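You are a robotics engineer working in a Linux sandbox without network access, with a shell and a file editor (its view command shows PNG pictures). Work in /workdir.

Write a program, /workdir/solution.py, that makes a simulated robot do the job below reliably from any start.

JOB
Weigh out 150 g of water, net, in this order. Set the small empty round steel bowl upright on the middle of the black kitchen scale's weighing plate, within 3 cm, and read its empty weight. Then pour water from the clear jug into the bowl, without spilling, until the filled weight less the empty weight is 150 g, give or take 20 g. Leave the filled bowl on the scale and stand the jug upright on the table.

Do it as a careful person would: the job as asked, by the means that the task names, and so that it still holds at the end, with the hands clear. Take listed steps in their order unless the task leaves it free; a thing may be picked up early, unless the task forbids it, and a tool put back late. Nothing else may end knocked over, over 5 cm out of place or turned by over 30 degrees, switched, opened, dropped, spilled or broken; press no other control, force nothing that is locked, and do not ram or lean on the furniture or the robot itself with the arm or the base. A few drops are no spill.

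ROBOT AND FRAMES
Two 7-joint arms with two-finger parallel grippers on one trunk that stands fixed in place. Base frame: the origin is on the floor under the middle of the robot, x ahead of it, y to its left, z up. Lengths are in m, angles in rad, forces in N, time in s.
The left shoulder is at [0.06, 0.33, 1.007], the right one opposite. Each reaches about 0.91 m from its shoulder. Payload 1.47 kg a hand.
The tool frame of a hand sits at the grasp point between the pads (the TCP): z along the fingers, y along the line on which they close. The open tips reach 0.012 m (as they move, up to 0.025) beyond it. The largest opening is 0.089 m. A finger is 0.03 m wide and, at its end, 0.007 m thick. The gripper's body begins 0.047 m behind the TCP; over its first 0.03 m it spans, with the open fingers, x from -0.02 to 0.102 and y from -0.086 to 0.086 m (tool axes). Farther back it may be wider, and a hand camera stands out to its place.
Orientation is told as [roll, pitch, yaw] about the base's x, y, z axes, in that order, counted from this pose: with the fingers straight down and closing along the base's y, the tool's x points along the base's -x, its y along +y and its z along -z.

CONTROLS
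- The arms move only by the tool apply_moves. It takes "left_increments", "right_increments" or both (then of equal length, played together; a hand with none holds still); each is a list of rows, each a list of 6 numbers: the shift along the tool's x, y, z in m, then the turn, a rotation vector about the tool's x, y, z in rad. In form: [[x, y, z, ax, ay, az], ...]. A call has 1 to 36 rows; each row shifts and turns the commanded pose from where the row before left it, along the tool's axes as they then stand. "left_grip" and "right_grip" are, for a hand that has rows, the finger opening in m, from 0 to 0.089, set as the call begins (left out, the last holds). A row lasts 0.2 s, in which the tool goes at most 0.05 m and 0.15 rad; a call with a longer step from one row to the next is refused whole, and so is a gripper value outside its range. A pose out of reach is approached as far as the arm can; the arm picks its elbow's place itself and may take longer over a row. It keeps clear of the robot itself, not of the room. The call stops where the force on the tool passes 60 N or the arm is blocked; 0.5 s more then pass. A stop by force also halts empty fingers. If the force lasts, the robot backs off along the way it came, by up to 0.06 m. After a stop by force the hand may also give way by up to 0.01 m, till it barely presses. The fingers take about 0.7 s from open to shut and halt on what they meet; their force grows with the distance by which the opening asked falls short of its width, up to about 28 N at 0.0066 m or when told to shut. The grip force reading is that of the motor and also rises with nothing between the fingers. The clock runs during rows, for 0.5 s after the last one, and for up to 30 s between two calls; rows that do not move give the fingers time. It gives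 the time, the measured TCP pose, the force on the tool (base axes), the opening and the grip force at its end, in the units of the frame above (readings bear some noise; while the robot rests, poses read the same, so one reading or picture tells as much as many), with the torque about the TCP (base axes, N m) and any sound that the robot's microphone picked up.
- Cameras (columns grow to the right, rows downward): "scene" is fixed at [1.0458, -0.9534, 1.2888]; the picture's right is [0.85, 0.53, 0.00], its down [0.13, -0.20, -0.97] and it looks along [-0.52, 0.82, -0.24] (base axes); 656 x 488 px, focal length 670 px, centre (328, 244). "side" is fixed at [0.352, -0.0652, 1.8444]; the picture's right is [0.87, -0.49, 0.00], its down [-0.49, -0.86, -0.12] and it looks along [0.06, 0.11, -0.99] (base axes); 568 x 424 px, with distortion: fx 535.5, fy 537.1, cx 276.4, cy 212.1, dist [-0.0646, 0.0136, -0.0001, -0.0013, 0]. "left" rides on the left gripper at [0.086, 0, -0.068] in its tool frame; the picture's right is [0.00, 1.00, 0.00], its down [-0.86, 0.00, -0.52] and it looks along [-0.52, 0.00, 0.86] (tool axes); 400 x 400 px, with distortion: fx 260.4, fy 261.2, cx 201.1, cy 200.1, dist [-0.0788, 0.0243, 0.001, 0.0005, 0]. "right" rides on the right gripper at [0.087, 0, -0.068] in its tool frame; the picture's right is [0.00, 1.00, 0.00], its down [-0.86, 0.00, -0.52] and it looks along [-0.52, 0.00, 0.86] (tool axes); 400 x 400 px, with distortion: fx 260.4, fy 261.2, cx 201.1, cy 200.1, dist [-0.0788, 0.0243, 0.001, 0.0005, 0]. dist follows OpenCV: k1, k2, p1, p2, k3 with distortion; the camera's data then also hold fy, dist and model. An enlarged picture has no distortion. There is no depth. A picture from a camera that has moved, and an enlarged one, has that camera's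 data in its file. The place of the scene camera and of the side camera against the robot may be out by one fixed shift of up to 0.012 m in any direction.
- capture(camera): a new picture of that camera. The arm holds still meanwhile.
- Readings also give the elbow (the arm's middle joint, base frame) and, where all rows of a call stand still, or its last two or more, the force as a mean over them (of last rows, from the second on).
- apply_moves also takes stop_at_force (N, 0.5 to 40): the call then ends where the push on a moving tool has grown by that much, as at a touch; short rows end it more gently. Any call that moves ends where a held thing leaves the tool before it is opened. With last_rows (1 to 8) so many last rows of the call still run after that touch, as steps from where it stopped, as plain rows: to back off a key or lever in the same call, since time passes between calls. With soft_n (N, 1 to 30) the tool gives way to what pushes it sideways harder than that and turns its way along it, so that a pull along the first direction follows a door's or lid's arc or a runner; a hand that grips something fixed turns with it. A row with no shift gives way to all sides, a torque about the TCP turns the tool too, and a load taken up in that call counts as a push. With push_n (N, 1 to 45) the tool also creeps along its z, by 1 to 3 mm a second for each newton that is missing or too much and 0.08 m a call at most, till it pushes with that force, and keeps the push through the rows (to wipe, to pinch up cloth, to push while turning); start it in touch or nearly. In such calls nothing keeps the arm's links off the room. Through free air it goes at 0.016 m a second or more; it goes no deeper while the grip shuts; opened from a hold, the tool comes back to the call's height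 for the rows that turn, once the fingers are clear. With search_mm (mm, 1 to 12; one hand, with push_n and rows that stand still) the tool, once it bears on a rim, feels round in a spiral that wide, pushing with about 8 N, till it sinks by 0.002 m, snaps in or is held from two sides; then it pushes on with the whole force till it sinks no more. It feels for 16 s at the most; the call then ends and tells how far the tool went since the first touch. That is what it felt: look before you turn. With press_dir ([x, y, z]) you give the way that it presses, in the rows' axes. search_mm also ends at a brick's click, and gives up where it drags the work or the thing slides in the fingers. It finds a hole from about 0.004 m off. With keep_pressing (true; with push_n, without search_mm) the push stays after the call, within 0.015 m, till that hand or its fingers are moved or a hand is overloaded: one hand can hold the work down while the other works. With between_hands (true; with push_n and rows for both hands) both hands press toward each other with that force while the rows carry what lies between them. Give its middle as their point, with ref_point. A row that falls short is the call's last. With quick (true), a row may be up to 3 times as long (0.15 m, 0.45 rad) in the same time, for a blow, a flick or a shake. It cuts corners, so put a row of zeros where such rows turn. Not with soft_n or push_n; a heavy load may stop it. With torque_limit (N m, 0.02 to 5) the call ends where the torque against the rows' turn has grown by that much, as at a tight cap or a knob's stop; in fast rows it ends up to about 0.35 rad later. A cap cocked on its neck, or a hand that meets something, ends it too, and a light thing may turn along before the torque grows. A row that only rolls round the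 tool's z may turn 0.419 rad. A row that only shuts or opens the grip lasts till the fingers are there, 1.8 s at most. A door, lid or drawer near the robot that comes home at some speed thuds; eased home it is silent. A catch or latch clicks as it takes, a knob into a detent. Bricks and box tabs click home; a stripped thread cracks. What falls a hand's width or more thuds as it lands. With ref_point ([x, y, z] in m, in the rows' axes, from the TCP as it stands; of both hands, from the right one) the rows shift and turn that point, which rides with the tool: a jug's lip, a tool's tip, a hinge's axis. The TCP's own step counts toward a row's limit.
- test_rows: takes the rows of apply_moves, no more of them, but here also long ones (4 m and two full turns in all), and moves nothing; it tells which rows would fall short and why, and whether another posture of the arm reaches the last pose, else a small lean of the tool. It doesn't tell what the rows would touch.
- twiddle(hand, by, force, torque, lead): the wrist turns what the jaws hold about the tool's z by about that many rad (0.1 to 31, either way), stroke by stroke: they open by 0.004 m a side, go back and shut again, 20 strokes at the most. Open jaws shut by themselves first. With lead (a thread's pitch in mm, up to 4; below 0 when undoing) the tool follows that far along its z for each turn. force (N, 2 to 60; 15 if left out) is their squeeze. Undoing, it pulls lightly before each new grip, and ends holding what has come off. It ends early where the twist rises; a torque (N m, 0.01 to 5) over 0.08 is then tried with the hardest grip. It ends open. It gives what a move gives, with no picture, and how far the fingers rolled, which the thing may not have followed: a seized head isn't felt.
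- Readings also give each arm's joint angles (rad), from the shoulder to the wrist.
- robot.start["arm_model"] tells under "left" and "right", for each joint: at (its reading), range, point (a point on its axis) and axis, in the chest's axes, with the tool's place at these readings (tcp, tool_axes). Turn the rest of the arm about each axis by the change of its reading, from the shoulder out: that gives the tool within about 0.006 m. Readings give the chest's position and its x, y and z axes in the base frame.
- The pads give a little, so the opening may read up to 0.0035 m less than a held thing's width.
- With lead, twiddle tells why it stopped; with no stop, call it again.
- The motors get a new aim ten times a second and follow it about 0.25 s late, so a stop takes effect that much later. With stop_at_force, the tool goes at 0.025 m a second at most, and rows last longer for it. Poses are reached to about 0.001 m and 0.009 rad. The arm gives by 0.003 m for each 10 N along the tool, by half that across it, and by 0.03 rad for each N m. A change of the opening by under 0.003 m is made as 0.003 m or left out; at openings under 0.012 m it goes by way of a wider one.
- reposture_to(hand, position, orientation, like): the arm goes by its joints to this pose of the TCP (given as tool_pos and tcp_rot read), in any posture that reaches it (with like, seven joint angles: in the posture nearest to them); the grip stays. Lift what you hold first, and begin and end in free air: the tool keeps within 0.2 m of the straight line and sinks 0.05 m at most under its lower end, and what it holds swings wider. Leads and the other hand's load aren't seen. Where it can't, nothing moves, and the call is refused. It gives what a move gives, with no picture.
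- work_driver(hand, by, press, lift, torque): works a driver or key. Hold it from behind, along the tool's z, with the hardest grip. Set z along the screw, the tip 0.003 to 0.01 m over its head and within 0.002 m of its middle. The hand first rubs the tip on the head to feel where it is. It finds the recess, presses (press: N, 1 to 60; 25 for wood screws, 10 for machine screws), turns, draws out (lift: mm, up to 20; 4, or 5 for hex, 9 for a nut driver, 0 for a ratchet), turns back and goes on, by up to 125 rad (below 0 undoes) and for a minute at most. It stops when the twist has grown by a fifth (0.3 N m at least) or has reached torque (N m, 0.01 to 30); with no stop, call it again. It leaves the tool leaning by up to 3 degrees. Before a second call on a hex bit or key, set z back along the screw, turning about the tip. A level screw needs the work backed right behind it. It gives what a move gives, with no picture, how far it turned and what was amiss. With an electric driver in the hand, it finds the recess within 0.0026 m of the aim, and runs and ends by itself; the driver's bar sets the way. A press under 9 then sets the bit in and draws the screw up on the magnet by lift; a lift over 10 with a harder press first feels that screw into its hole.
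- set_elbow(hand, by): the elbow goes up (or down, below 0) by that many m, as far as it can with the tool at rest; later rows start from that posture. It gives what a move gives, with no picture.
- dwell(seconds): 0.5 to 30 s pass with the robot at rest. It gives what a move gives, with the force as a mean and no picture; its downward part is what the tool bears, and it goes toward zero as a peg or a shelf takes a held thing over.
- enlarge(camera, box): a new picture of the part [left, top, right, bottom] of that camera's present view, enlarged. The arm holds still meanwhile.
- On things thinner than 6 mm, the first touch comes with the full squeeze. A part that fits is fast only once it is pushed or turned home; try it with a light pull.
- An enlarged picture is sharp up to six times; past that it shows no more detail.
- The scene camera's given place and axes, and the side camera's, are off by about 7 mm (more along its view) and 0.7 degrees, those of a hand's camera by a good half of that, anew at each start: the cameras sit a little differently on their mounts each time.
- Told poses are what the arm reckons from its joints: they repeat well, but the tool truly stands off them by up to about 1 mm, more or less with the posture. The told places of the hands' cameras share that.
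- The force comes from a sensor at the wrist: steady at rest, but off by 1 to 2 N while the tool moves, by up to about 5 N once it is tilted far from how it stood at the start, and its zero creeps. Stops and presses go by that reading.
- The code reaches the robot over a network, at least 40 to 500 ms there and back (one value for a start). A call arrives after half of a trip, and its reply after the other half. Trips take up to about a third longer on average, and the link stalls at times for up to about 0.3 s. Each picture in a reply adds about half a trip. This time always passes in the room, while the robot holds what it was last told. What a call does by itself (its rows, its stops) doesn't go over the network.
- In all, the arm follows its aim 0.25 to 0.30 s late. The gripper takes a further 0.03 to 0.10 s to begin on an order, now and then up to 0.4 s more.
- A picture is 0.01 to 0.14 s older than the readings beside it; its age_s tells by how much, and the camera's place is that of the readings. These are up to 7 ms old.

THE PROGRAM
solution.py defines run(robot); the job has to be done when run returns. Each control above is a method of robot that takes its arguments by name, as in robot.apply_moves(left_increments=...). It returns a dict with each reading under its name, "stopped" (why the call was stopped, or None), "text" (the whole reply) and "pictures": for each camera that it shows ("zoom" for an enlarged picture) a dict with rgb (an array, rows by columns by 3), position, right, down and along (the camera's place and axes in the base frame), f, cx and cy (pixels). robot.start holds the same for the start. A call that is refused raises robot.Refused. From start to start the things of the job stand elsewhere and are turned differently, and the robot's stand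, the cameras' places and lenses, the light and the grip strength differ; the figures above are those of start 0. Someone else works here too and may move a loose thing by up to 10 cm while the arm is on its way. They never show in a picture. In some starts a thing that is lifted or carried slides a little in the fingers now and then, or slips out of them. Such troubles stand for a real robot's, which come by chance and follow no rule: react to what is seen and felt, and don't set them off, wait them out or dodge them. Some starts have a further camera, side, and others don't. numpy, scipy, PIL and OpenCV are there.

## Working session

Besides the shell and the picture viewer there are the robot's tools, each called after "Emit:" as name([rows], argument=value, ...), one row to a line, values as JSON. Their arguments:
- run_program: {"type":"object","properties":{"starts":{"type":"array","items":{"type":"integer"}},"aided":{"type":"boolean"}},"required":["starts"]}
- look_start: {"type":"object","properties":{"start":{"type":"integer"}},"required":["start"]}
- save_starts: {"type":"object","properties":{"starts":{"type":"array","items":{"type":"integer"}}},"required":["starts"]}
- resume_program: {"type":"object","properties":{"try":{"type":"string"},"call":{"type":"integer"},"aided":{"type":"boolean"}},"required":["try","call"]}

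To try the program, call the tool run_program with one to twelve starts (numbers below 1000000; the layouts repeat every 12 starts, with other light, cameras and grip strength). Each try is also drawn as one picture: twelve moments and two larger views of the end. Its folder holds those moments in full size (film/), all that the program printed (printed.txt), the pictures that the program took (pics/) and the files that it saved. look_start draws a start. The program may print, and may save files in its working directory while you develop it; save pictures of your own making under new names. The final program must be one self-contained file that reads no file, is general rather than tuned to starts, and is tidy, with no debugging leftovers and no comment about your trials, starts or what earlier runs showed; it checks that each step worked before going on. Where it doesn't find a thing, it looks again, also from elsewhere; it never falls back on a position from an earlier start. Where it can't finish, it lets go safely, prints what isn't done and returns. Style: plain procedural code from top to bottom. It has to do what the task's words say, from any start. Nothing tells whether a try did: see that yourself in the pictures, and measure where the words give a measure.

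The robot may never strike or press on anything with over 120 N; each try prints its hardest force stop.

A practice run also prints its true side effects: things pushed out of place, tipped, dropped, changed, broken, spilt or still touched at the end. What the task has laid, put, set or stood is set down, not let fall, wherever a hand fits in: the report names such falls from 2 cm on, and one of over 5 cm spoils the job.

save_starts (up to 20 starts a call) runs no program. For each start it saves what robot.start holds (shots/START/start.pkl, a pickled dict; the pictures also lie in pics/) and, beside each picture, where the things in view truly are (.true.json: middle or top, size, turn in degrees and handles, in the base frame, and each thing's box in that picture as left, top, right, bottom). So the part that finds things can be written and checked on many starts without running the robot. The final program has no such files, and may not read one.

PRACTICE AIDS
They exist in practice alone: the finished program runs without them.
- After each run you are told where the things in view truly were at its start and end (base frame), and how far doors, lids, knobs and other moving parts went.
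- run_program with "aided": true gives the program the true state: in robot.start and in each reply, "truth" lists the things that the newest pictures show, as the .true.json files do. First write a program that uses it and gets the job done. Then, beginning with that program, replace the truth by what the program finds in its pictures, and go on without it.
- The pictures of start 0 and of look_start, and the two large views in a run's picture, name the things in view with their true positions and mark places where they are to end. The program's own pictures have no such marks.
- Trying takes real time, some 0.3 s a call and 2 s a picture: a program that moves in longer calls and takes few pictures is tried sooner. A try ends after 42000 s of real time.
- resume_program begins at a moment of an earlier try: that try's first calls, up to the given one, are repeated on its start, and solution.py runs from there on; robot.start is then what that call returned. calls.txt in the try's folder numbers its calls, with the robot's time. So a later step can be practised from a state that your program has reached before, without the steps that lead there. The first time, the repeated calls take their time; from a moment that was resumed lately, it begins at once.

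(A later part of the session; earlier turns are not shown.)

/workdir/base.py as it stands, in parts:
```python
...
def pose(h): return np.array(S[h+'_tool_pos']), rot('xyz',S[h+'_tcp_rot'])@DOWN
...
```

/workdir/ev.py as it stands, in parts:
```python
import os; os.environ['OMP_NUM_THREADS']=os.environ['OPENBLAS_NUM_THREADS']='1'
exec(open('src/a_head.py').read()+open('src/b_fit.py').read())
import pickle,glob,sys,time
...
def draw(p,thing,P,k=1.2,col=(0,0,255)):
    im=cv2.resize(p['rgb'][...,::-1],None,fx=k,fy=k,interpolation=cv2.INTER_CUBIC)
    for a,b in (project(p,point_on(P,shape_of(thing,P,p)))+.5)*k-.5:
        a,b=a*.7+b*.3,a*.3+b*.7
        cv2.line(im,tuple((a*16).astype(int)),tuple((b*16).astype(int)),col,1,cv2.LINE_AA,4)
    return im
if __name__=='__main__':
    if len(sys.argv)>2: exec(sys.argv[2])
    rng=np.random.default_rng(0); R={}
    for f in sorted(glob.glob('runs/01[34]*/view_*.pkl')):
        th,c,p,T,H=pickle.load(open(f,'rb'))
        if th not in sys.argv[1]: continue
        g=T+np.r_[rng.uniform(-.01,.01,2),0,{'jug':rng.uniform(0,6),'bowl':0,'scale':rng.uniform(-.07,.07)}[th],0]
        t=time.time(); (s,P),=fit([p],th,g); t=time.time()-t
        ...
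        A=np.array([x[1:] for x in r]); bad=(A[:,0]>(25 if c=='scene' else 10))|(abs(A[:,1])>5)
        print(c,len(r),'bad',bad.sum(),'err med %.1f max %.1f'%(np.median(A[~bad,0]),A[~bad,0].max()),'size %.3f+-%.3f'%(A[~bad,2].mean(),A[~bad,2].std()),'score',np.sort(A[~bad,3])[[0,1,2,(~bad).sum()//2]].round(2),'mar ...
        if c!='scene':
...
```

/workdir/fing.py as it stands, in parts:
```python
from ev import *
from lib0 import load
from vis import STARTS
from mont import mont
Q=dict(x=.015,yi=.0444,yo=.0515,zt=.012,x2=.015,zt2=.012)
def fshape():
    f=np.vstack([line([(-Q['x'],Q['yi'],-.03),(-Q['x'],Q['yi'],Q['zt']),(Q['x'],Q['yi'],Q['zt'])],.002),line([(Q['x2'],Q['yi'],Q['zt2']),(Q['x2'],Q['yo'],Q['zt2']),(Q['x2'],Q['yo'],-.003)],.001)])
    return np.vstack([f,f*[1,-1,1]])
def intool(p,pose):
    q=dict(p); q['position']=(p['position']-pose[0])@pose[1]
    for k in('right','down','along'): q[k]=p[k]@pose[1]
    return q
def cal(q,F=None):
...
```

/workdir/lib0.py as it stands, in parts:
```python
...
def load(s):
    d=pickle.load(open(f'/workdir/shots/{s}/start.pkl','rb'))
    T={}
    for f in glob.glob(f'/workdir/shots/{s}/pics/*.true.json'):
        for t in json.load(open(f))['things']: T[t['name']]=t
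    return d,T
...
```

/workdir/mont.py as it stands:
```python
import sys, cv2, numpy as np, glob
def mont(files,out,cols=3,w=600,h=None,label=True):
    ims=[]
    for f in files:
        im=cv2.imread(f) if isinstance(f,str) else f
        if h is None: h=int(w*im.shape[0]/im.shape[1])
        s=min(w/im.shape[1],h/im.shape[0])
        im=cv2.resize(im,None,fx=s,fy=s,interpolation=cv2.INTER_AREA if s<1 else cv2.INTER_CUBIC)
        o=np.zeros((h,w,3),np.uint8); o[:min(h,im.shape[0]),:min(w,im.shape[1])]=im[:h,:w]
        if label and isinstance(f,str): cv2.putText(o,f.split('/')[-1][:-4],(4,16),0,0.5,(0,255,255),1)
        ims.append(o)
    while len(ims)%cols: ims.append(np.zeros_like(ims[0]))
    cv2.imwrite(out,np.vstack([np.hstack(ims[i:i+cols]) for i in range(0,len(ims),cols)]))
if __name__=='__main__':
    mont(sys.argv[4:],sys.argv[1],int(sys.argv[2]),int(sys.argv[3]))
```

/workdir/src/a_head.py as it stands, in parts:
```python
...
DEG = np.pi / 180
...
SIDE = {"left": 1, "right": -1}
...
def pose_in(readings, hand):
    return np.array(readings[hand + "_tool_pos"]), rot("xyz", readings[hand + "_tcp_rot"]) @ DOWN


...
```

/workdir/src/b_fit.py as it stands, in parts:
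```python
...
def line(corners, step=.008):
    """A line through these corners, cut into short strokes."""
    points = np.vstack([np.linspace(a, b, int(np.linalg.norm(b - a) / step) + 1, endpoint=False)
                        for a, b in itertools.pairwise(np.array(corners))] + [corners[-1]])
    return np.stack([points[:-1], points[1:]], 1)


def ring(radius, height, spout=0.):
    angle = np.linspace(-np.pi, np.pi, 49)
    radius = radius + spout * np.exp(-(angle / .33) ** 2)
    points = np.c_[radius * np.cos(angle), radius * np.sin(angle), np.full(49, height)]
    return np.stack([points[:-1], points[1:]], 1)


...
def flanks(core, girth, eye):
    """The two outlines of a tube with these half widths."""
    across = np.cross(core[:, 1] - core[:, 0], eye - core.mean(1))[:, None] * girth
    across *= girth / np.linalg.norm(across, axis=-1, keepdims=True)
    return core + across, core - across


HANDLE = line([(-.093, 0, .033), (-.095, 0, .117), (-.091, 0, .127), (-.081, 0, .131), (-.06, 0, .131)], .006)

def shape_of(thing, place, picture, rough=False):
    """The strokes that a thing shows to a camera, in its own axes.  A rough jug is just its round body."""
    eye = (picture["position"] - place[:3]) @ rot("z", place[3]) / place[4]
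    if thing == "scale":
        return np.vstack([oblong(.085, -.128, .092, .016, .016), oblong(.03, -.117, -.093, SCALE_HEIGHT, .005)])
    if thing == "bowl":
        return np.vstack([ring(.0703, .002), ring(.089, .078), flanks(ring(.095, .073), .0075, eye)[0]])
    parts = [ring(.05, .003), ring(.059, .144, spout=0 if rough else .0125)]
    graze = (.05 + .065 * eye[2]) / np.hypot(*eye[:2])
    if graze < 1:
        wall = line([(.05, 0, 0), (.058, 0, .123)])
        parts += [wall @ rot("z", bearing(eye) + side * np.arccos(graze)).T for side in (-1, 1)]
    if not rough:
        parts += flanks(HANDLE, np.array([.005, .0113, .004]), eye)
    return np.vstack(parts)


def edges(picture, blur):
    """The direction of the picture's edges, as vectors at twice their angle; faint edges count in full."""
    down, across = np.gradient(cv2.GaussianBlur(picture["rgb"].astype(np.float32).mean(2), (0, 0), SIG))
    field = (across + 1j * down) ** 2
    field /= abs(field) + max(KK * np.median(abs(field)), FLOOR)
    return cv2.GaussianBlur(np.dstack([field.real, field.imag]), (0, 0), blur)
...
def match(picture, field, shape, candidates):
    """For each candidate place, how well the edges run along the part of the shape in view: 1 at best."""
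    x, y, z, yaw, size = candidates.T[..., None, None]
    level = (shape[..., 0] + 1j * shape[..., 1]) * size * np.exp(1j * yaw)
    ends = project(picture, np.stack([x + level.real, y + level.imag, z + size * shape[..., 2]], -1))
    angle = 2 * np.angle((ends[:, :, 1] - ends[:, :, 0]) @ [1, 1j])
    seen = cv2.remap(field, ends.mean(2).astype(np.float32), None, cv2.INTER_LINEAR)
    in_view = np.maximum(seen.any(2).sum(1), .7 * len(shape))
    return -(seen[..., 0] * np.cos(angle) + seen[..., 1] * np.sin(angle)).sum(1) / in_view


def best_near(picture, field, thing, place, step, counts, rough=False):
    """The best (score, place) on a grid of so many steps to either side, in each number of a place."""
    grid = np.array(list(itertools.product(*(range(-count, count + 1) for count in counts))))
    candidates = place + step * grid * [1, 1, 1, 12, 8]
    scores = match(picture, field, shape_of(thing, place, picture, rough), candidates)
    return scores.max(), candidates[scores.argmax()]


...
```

View /workdir/v/a.png

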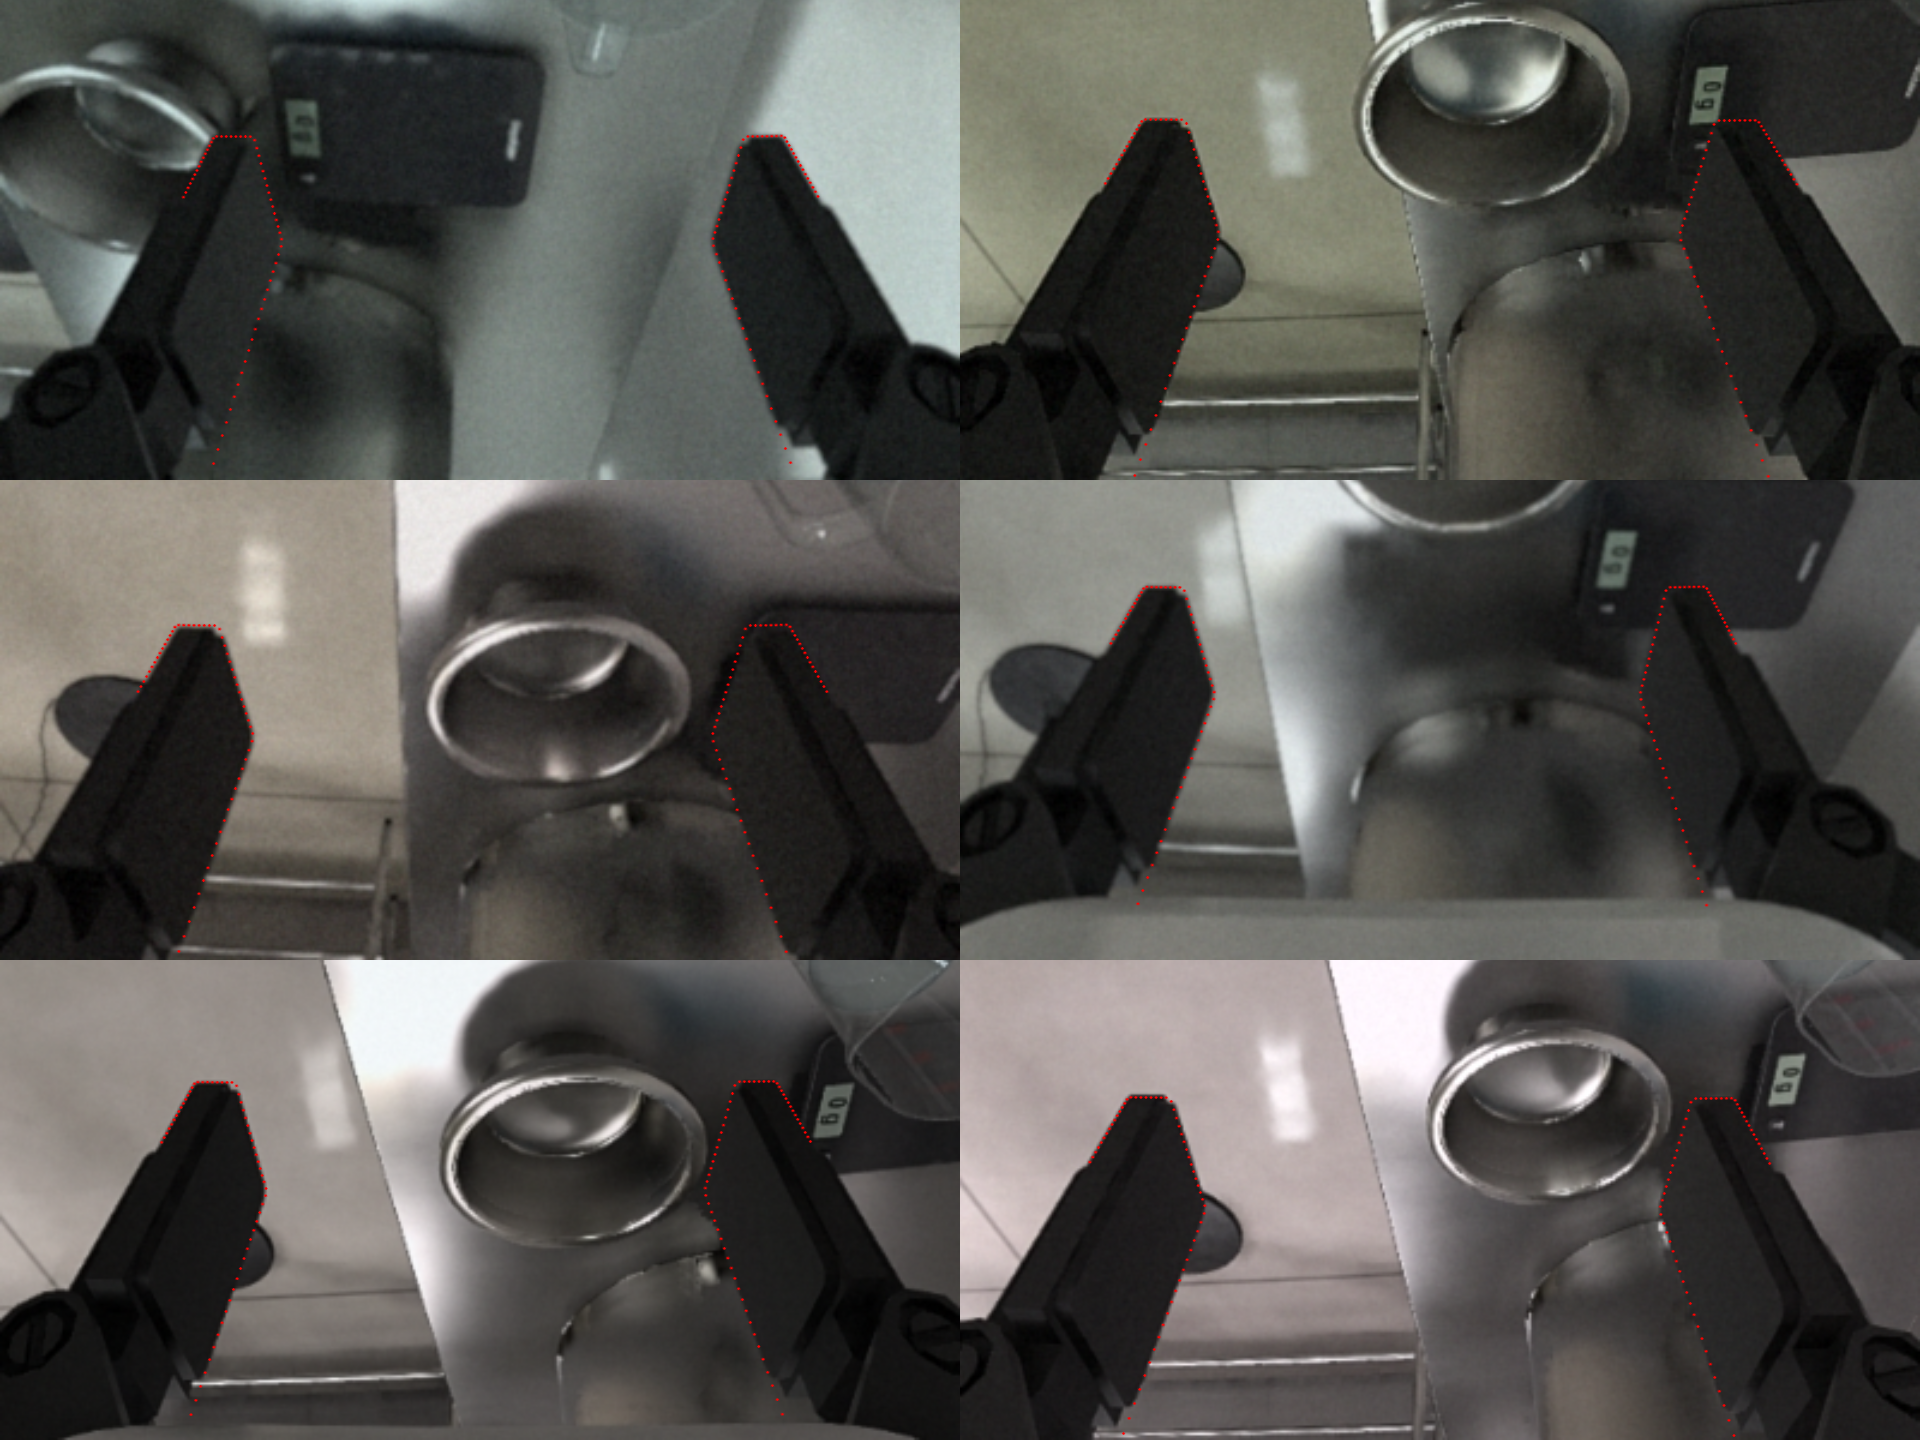

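```bash
cd /workdir && python3 - <<'E'
s=open('src/b_fit.py').read()
i=s.index('def best_near')
s=s[:i]+'''def best_near(picture, field, shape, place, step, counts):
    """The best (score, place) on a grid of so many steps to either side, in each number of a place."""
    grid = np.array(list(itertools.product(*(range(-count, count + 1) for count in counts))))
    candidates = place + step * grid * [1, 1, 1, 12, 8]
    scores = match(picture, field, shape, candidates)
    return scores.max(), candidates[scores.argmax()]


def fit(pictures, thing, guess):
    """The best (score, place) near a guess, for each close-up.  They all vote on the jug's heading."""
    fields, options = [], []
    for picture in pictures:
        millimetre = .001 * picture["f"] / np.linalg.norm(picture["position"] - guess[:3])
        _, spot = best_near(picture, edges(picture, B0 * millimetre), shape_of(thing, guess, picture, rough=True),
                            np.r_[guess[:4], 1], .003, (9, 9, 0, 3 * (thing == "scale"), 2))
        fields.append(edges(picture, B1 * millimetre))
        turned = spot + np.outer(range(0, 360, 3) if thing == "jug" else 0, [0, 0, 0, DEG, 0])
        options.append([best_near(picture, fields[-1], shape_of(thing, place, picture), place, S1, (2, 2, 0, 0, 1))
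                        for place in turned])
    fits = max(zip(*options), key=lambda option: sum(score for score, _ in option))
    DBG[:]=[sum(s for s,_ in o) for o in zip(*options)]
    for step in (.001, .001, .0005, .0005):
        fits = [best_near(picture, field, shape_of(thing, place, picture), place, step, (1, 1, 0, thing != "bowl", 1))
                for picture, field, (_, place) in zip(pictures, fields, fits)]
    return fits
B0,B1,S1,DBG=1.5,.7,.0015,[]


def mount_error(picture, pose):
    """How far a hand's camera sits off its told place, in tool axes, by where it sees the open fingers."""
    fingers = np.vstack([FINGER, FINGER * [1, -1, 1]]) @ pose[1].T
    place = np.r_[pose[0], 0, 1]
    for step, count, blur in (.0015, 11, 2), (.0004, 5, .7):
        score, place = best_near(picture, edges(picture, blur), fingers, place, step, (count, count, count, 0, 0))
    return (pose[0] - place[:3]) @ pose[1] * (score > .35)
'''
s=s.replace('HANDLE = line','''FINGER = line([(-.0148, .0444, -.022), (-.0148, .0444, .012), (.0148, .0444, .012),
               (.015, .0515, .0116), (.015, .0515, -.002)], .0015)
HANDLE = line''')
open('src/b_fit.py','w').write(s)
s=open('ev.py').read()
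s=s.replace("if __name__","""from lib0 import load
_M={}
def views(pat='runs/01[34]*/view_*.pkl',things='jug bowl scale'):
    for f in sorted(glob.glob(pat)):
        if f.split('_')[-2] not in things: continue
        th,c,p,T,H=pickle.load(open(f,'rb')); s=int(f.split('start')[1].split('/')[0])
        if c in SIDE:
            if (s,c) not in _M: d,_=load(s); _M[s,c]=mount_error(d['pictures'][c],pose_in(d,c))
            p['position']=p['position']+H[c][0][1]@_M[s,c]
        yield f,th,c,p,T,H
if __name__""")
s=s.replace("""    for f in sorted(glob.glob('runs/01[34]*/view_*.pkl')):
        th,c,p,T,H=pickle.load(open(f,'rb'))
        if th not in sys.argv[1]: continue
""","""    for f,th,c,p,T,H in views(things=sys.argv[1]):
""").replace("[[0,1,2,(~bad).sum()//2]]","[np.minimum([0,1,2,(~bad).sum()//2],(~bad).sum()-1)]").replace("[[len(r)//2,-3,-2,-1]]","[np.maximum([len(r)//2,-3,-2,-1],-len(r))]")
open('ev.py','w').write(s)
E
python3 ev.py jug > v/j.txt & python3 ev.py bowl; python3 ev.py scale; wait; cat v/j.txt
```

```text
left 16 bad 0 err med 2.8 max 8.1 size 0.986+-0.006 score [0.36 0.39 0.41 0.54] margin [0. 0. 0. 0.] false [0.12 0.23 0.33 0.43] t 0.14
right 22 bad 4 err med 2.9 max 8.5 size 0.988+-0.006 score [0.43 0.47 0.49 0.52] margin [0. 0. 0. 0.] false [0.13 0.29 0.3  0.31] t 0.14
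     013_start11/15_bowl_right [12.8, 0.0, 1.0, 0.45, 0.0]
     013_start11/25_bowl_right [14.23, 0.0, 1.0, 0.44, 0.0]
     013_start11/35_bowl_right [12.5, 0.0, 1.0, 0.46, 0.0]
     013_start11/46_bowl_right [13.19, 0.0, 1.0, 0.49, 0.0]
scene 22 bad 8 err med 11.8 max 24.4 size 0.993+-0.017 score [0.46 0.46 0.5  0.55] margin [0. 0. 0. 0.] false [0.16 0.28 0.29 0.43] t 0.15
right_near 16 bad 0 err med 2.4 max 3.5 size 0.983+-0.005 score [0.57 0.57 0.57 0.64] margin [0. 0. 0. 0.] false [0.12 0.24 0.25 0.29] t 0.13
left_near 14 bad 0 err med 1.9 max 2.9 size 0.984+-0.005 score [0.38 0.46 0.53 0.64] margin [0. 0. 0. 0.] false [0.17 0.25 0.34 0.35] t 0.13
left 22 bad 0 err med 2.9 max 6.5 size 0.991+-0.010 score [0.33 0.38 0.39 0.63] margin [0. 0. 0. 0.] false [0.19 0.28 0.32 0.4 ] t 0.46
right 24 bad 7 err med 4.6 max 9.5 size 0.998+-0.011 score [0.35 0.52 0.66 0.73] margin [0. 0. 0. 0.] false [0.29 0.42 0.43 0.44] t 0.47
     013_start0/31_scale_right [10.05, 0.99, 0.99, 0.67, 0.0]
     013_start11/08_scale_right [12.24, 0.67, 1.02, 0.77, 0.0]
     013_start11/12_scale_right [12.49, 0.87, 1.02, 0.46, 0.0]
     013_start11/21_scale_right [12.27, 0.64, 1.02, 0.64, 0.0]
     013_start11/31_scale_right [13.26, 0.68, 1.02, 0.63, 0.0]
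     013_start11/41_scale_right [11.82, 0.88, 1.02, 0.65, 0.0]
     013_start11/52_scale_right [12.82, 0.53, 1.02, 0.64, 0.0]
scene 25 bad 6 err med 17.8 max 23.7 size 1.000+-0.020 score [0.24 0.31 0.44 0.63] margin [0. 0. 0. 0.] false [0.2  0.42 0.43 0.7 ] t 0.49
right_near 1 bad 0 err med 1.0 max 1.0 size 0.988+-0.000 score [0.55 0.55 0.55 0.55] margin [0. 0. 0. 0.] false [0.27 0.27 0.27 0.27] t 0.55
left_near 3 bad 2 err med 2.5 max 2.5 size 1.000+-0.000 score [0.52 0.52 0.52 0.52] margin [0. 0. 0. 0.] false [0.15 0.15 0.15 0.21] t 0.44
     013_start11/11_scale_left [44.71, 5.67, 1.07, 0.21, 0.0]
     013_start4/11_scale_left [39.59, -7.32, 1.04, 0.29, 0.0]
left 22 bad 2 err med 1.9 max 5.8 size 1.002+-0.005 score [0.41 0.43 0.47 0.52] margin [0.01 0.02 0.02 0.09] false [0.21 0.28 0.29 0.29] t 0.72
     013_start11/48_jug_left [2.44, 8.29, 1.0, 0.41, 0.04]
     014_start21/03_jug_left [3.35, -139.1, 1.01, 0.4, 0.02]
right 25 bad 4 err med 4.8 max 9.6 size 0.998+-0.008 score [0.3  0.36 0.38 0.44] margin [0.01 0.06 0.06 0.08] false [0.18 0.28 0.3  0.31] t 0.76
     013_start11/28_jug_right [10.17, -0.56, 1.0, 0.47, 0.08]
     013_start4/18_jug_right [8.44, 8.68, 0.99, 0.31, 0.01]
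     014_start13/05_jug_right [11.39, 1.27, 1.0, 0.37, 0.02]
     014_start22/04_jug_right [6.43, 6.34, 0.98, 0.35, 0.05]
scene 25 bad 10 err med 13.8 max 24.9 size 0.999+-0.015 score [0.33 0.34 0.36 0.49] margin [0.01 0.04 0.04 0.07] false [0.18 0.34 0.36 0.41] t 0.74
left_near 34 bad 3 err med 2.5 max 4.9 size 0.999+-0.007 score [0.41 0.42 0.42 0.49] margin [0.   0.02 0.03 0.09] false [0.2  0.26 0.34 0.42] t 0.66
     014_start15/12_jug_left [2.89, -14.36, 1.01, 0.42, 0.06]
     014_start16/13_jug_left [4.8, 48.3, 1.0, 0.37, 0.04]
     014_start22/12_jug_left [1.59, 116.09, 0.99, 0.41, 0.03]
```

```bash
cd /workdir && python3 - <<'E'
s=open('src/b_fit.py').read()
s=s.replace('''    angle = 2 * np.angle((ends[:, :, 1] - ends[:, :, 0]) @ [1, 1j])
''','''    strokes = (ends[:, :, 1] - ends[:, :, 0]) @ [1, 1j]
    length, angle = abs(strokes), 2 * np.angle(strokes)
''').replace('''    in_view = np.maximum(seen.any(2).sum(1), .7 * len(shape))
    return -(seen[..., 0] * np.cos(angle) + seen[..., 1] * np.sin(angle)).sum(1) / in_view
''','''    along = -(seen[..., 0] * np.cos(angle) + seen[..., 1] * np.sin(angle))
    in_view = seen.any(2)
    return np.average(along, 1, length * in_view + 1e-9) * np.minimum(1, in_view.mean(1) / .7)
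''').replace("ring(.0703, .002), ring(.089, .078), flanks(ring(.095, .073), .0075, eye)[0]","ring(.0693, .002), ring(.0877, .077), flanks(ring(.0936, .072), .0074, eye)[0]")
open('src/b_fit.py','w').write(s)
E
cat > t.py <<'E'
from ev import *
from mont import mont
ims=[]
for n in ('013_start11/view_48','014_start21/view_03','014_start15/view_12','014_start16/view_13','014_start22/view_12','013_start4/view_18','014_start22/view_04','013_start4/view_24'):
    for f,th,c,p,T,H in views(f'runs/{n}*.pkl'):
        ims.append(cv2.resize(p['rgb'][...,::-1],None,fx=1.2,fy=1.2)); ims.append(draw(p,th,fit([p],th,T)[0][1]))
mont(ims,'v/a.png',4,480,480)
E
python3 ev.py jug > v/j.txt & python3 ev.py bowl; python3 t.py; wait; cat v/j.txt
```

```text
left 16 bad 0 err med 3.0 max 8.1 size 0.999+-0.009 score [0.37 0.41 0.44 0.55] margin [0. 0. 0. 0.] false [0.14 0.22 0.33 0.45] t 0.13
right 22 bad 4 err med 2.8 max 8.5 size 1.004+-0.006 score [0.46 0.48 0.52 0.56] margin [0. 0. 0. 0.] false [0.17 0.32 0.34 0.37] t 0.14
     013_start11/15_bowl_right [12.7, 0.0, 1.02, 0.48, 0.0]
     013_start11/25_bowl_right [13.63, 0.0, 1.02, 0.48, 0.0]
     013_start11/35_bowl_right [12.5, 0.0, 1.02, 0.5, 0.0]
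     013_start11/46_bowl_right [12.59, 0.0, 1.02, 0.53, 0.0]
scene 22 bad 8 err med 11.7 max 24.0 size 1.007+-0.018 score [0.48 0.51 0.52 0.58] margin [0. 0. 0. 0.] false [0.2  0.33 0.38 0.47] t 0.15
right_near 16 bad 0 err med 1.7 max 3.2 size 0.998+-0.006 score [0.55 0.56 0.56 0.62] margin [0. 0. 0. 0.] false [0.14 0.23 0.3  0.32] t 0.13
left_near 14 bad 0 err med 2.1 max 3.0 size 0.999+-0.005 score [0.48 0.48 0.51 0.63] margin [0. 0. 0. 0.] false [0.17 0.26 0.3  0.31] t 0.13
left 22 bad 0 err med 1.9 max 3.8 size 0.999+-0.006 score [0.41 0.42 0.44 0.53] margin [0.03 0.03 0.03 0.08] false [0.19 0.23 0.26 0.29] t 0.70
right 25 bad 4 err med 5.9 max 9.6 size 0.998+-0.008 score [0.3  0.34 0.36 0.47] margin [0.   0.05 0.05 0.07] false [0.19 0.29 0.3  0.31] t 0.75
     013_start4/18_jug_right [8.07, 8.68, 0.99, 0.31, 0.0]
     014_start13/05_jug_right [11.33, 1.61, 1.0, 0.37, 0.03]
     014_start16/05_jug_right [3.75, 12.36, 0.99, 0.44, 0.07]
     014_start22/04_jug_right [6.43, 6.34, 0.98, 0.34, 0.04]
scene 25 bad 11 err med 14.5 max 24.9 size 0.996+-0.013 score [0.34 0.35 0.37 0.52] margin [0.01 0.04 0.04 0.06] false [0.17 0.27 0.32 0.42] t 0.78
left_near 34 bad 3 err med 2.5 max 4.8 size 0.997+-0.008 score [0.44 0.45 0.48 0.54] margin [0.03 0.03 0.04 0.07] false [0.19 0.23 0.29 0.37] t 0.70
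     014_start15/12_jug_left [2.41, -24.05, 1.01, 0.41, 0.01]
     014_start16/13_jug_left [4.18, 48.64, 1.0, 0.41, 0.03]
     014_start22/12_jug_left [1.59, 18.47, 0.99, 0.47, 0.01]
```

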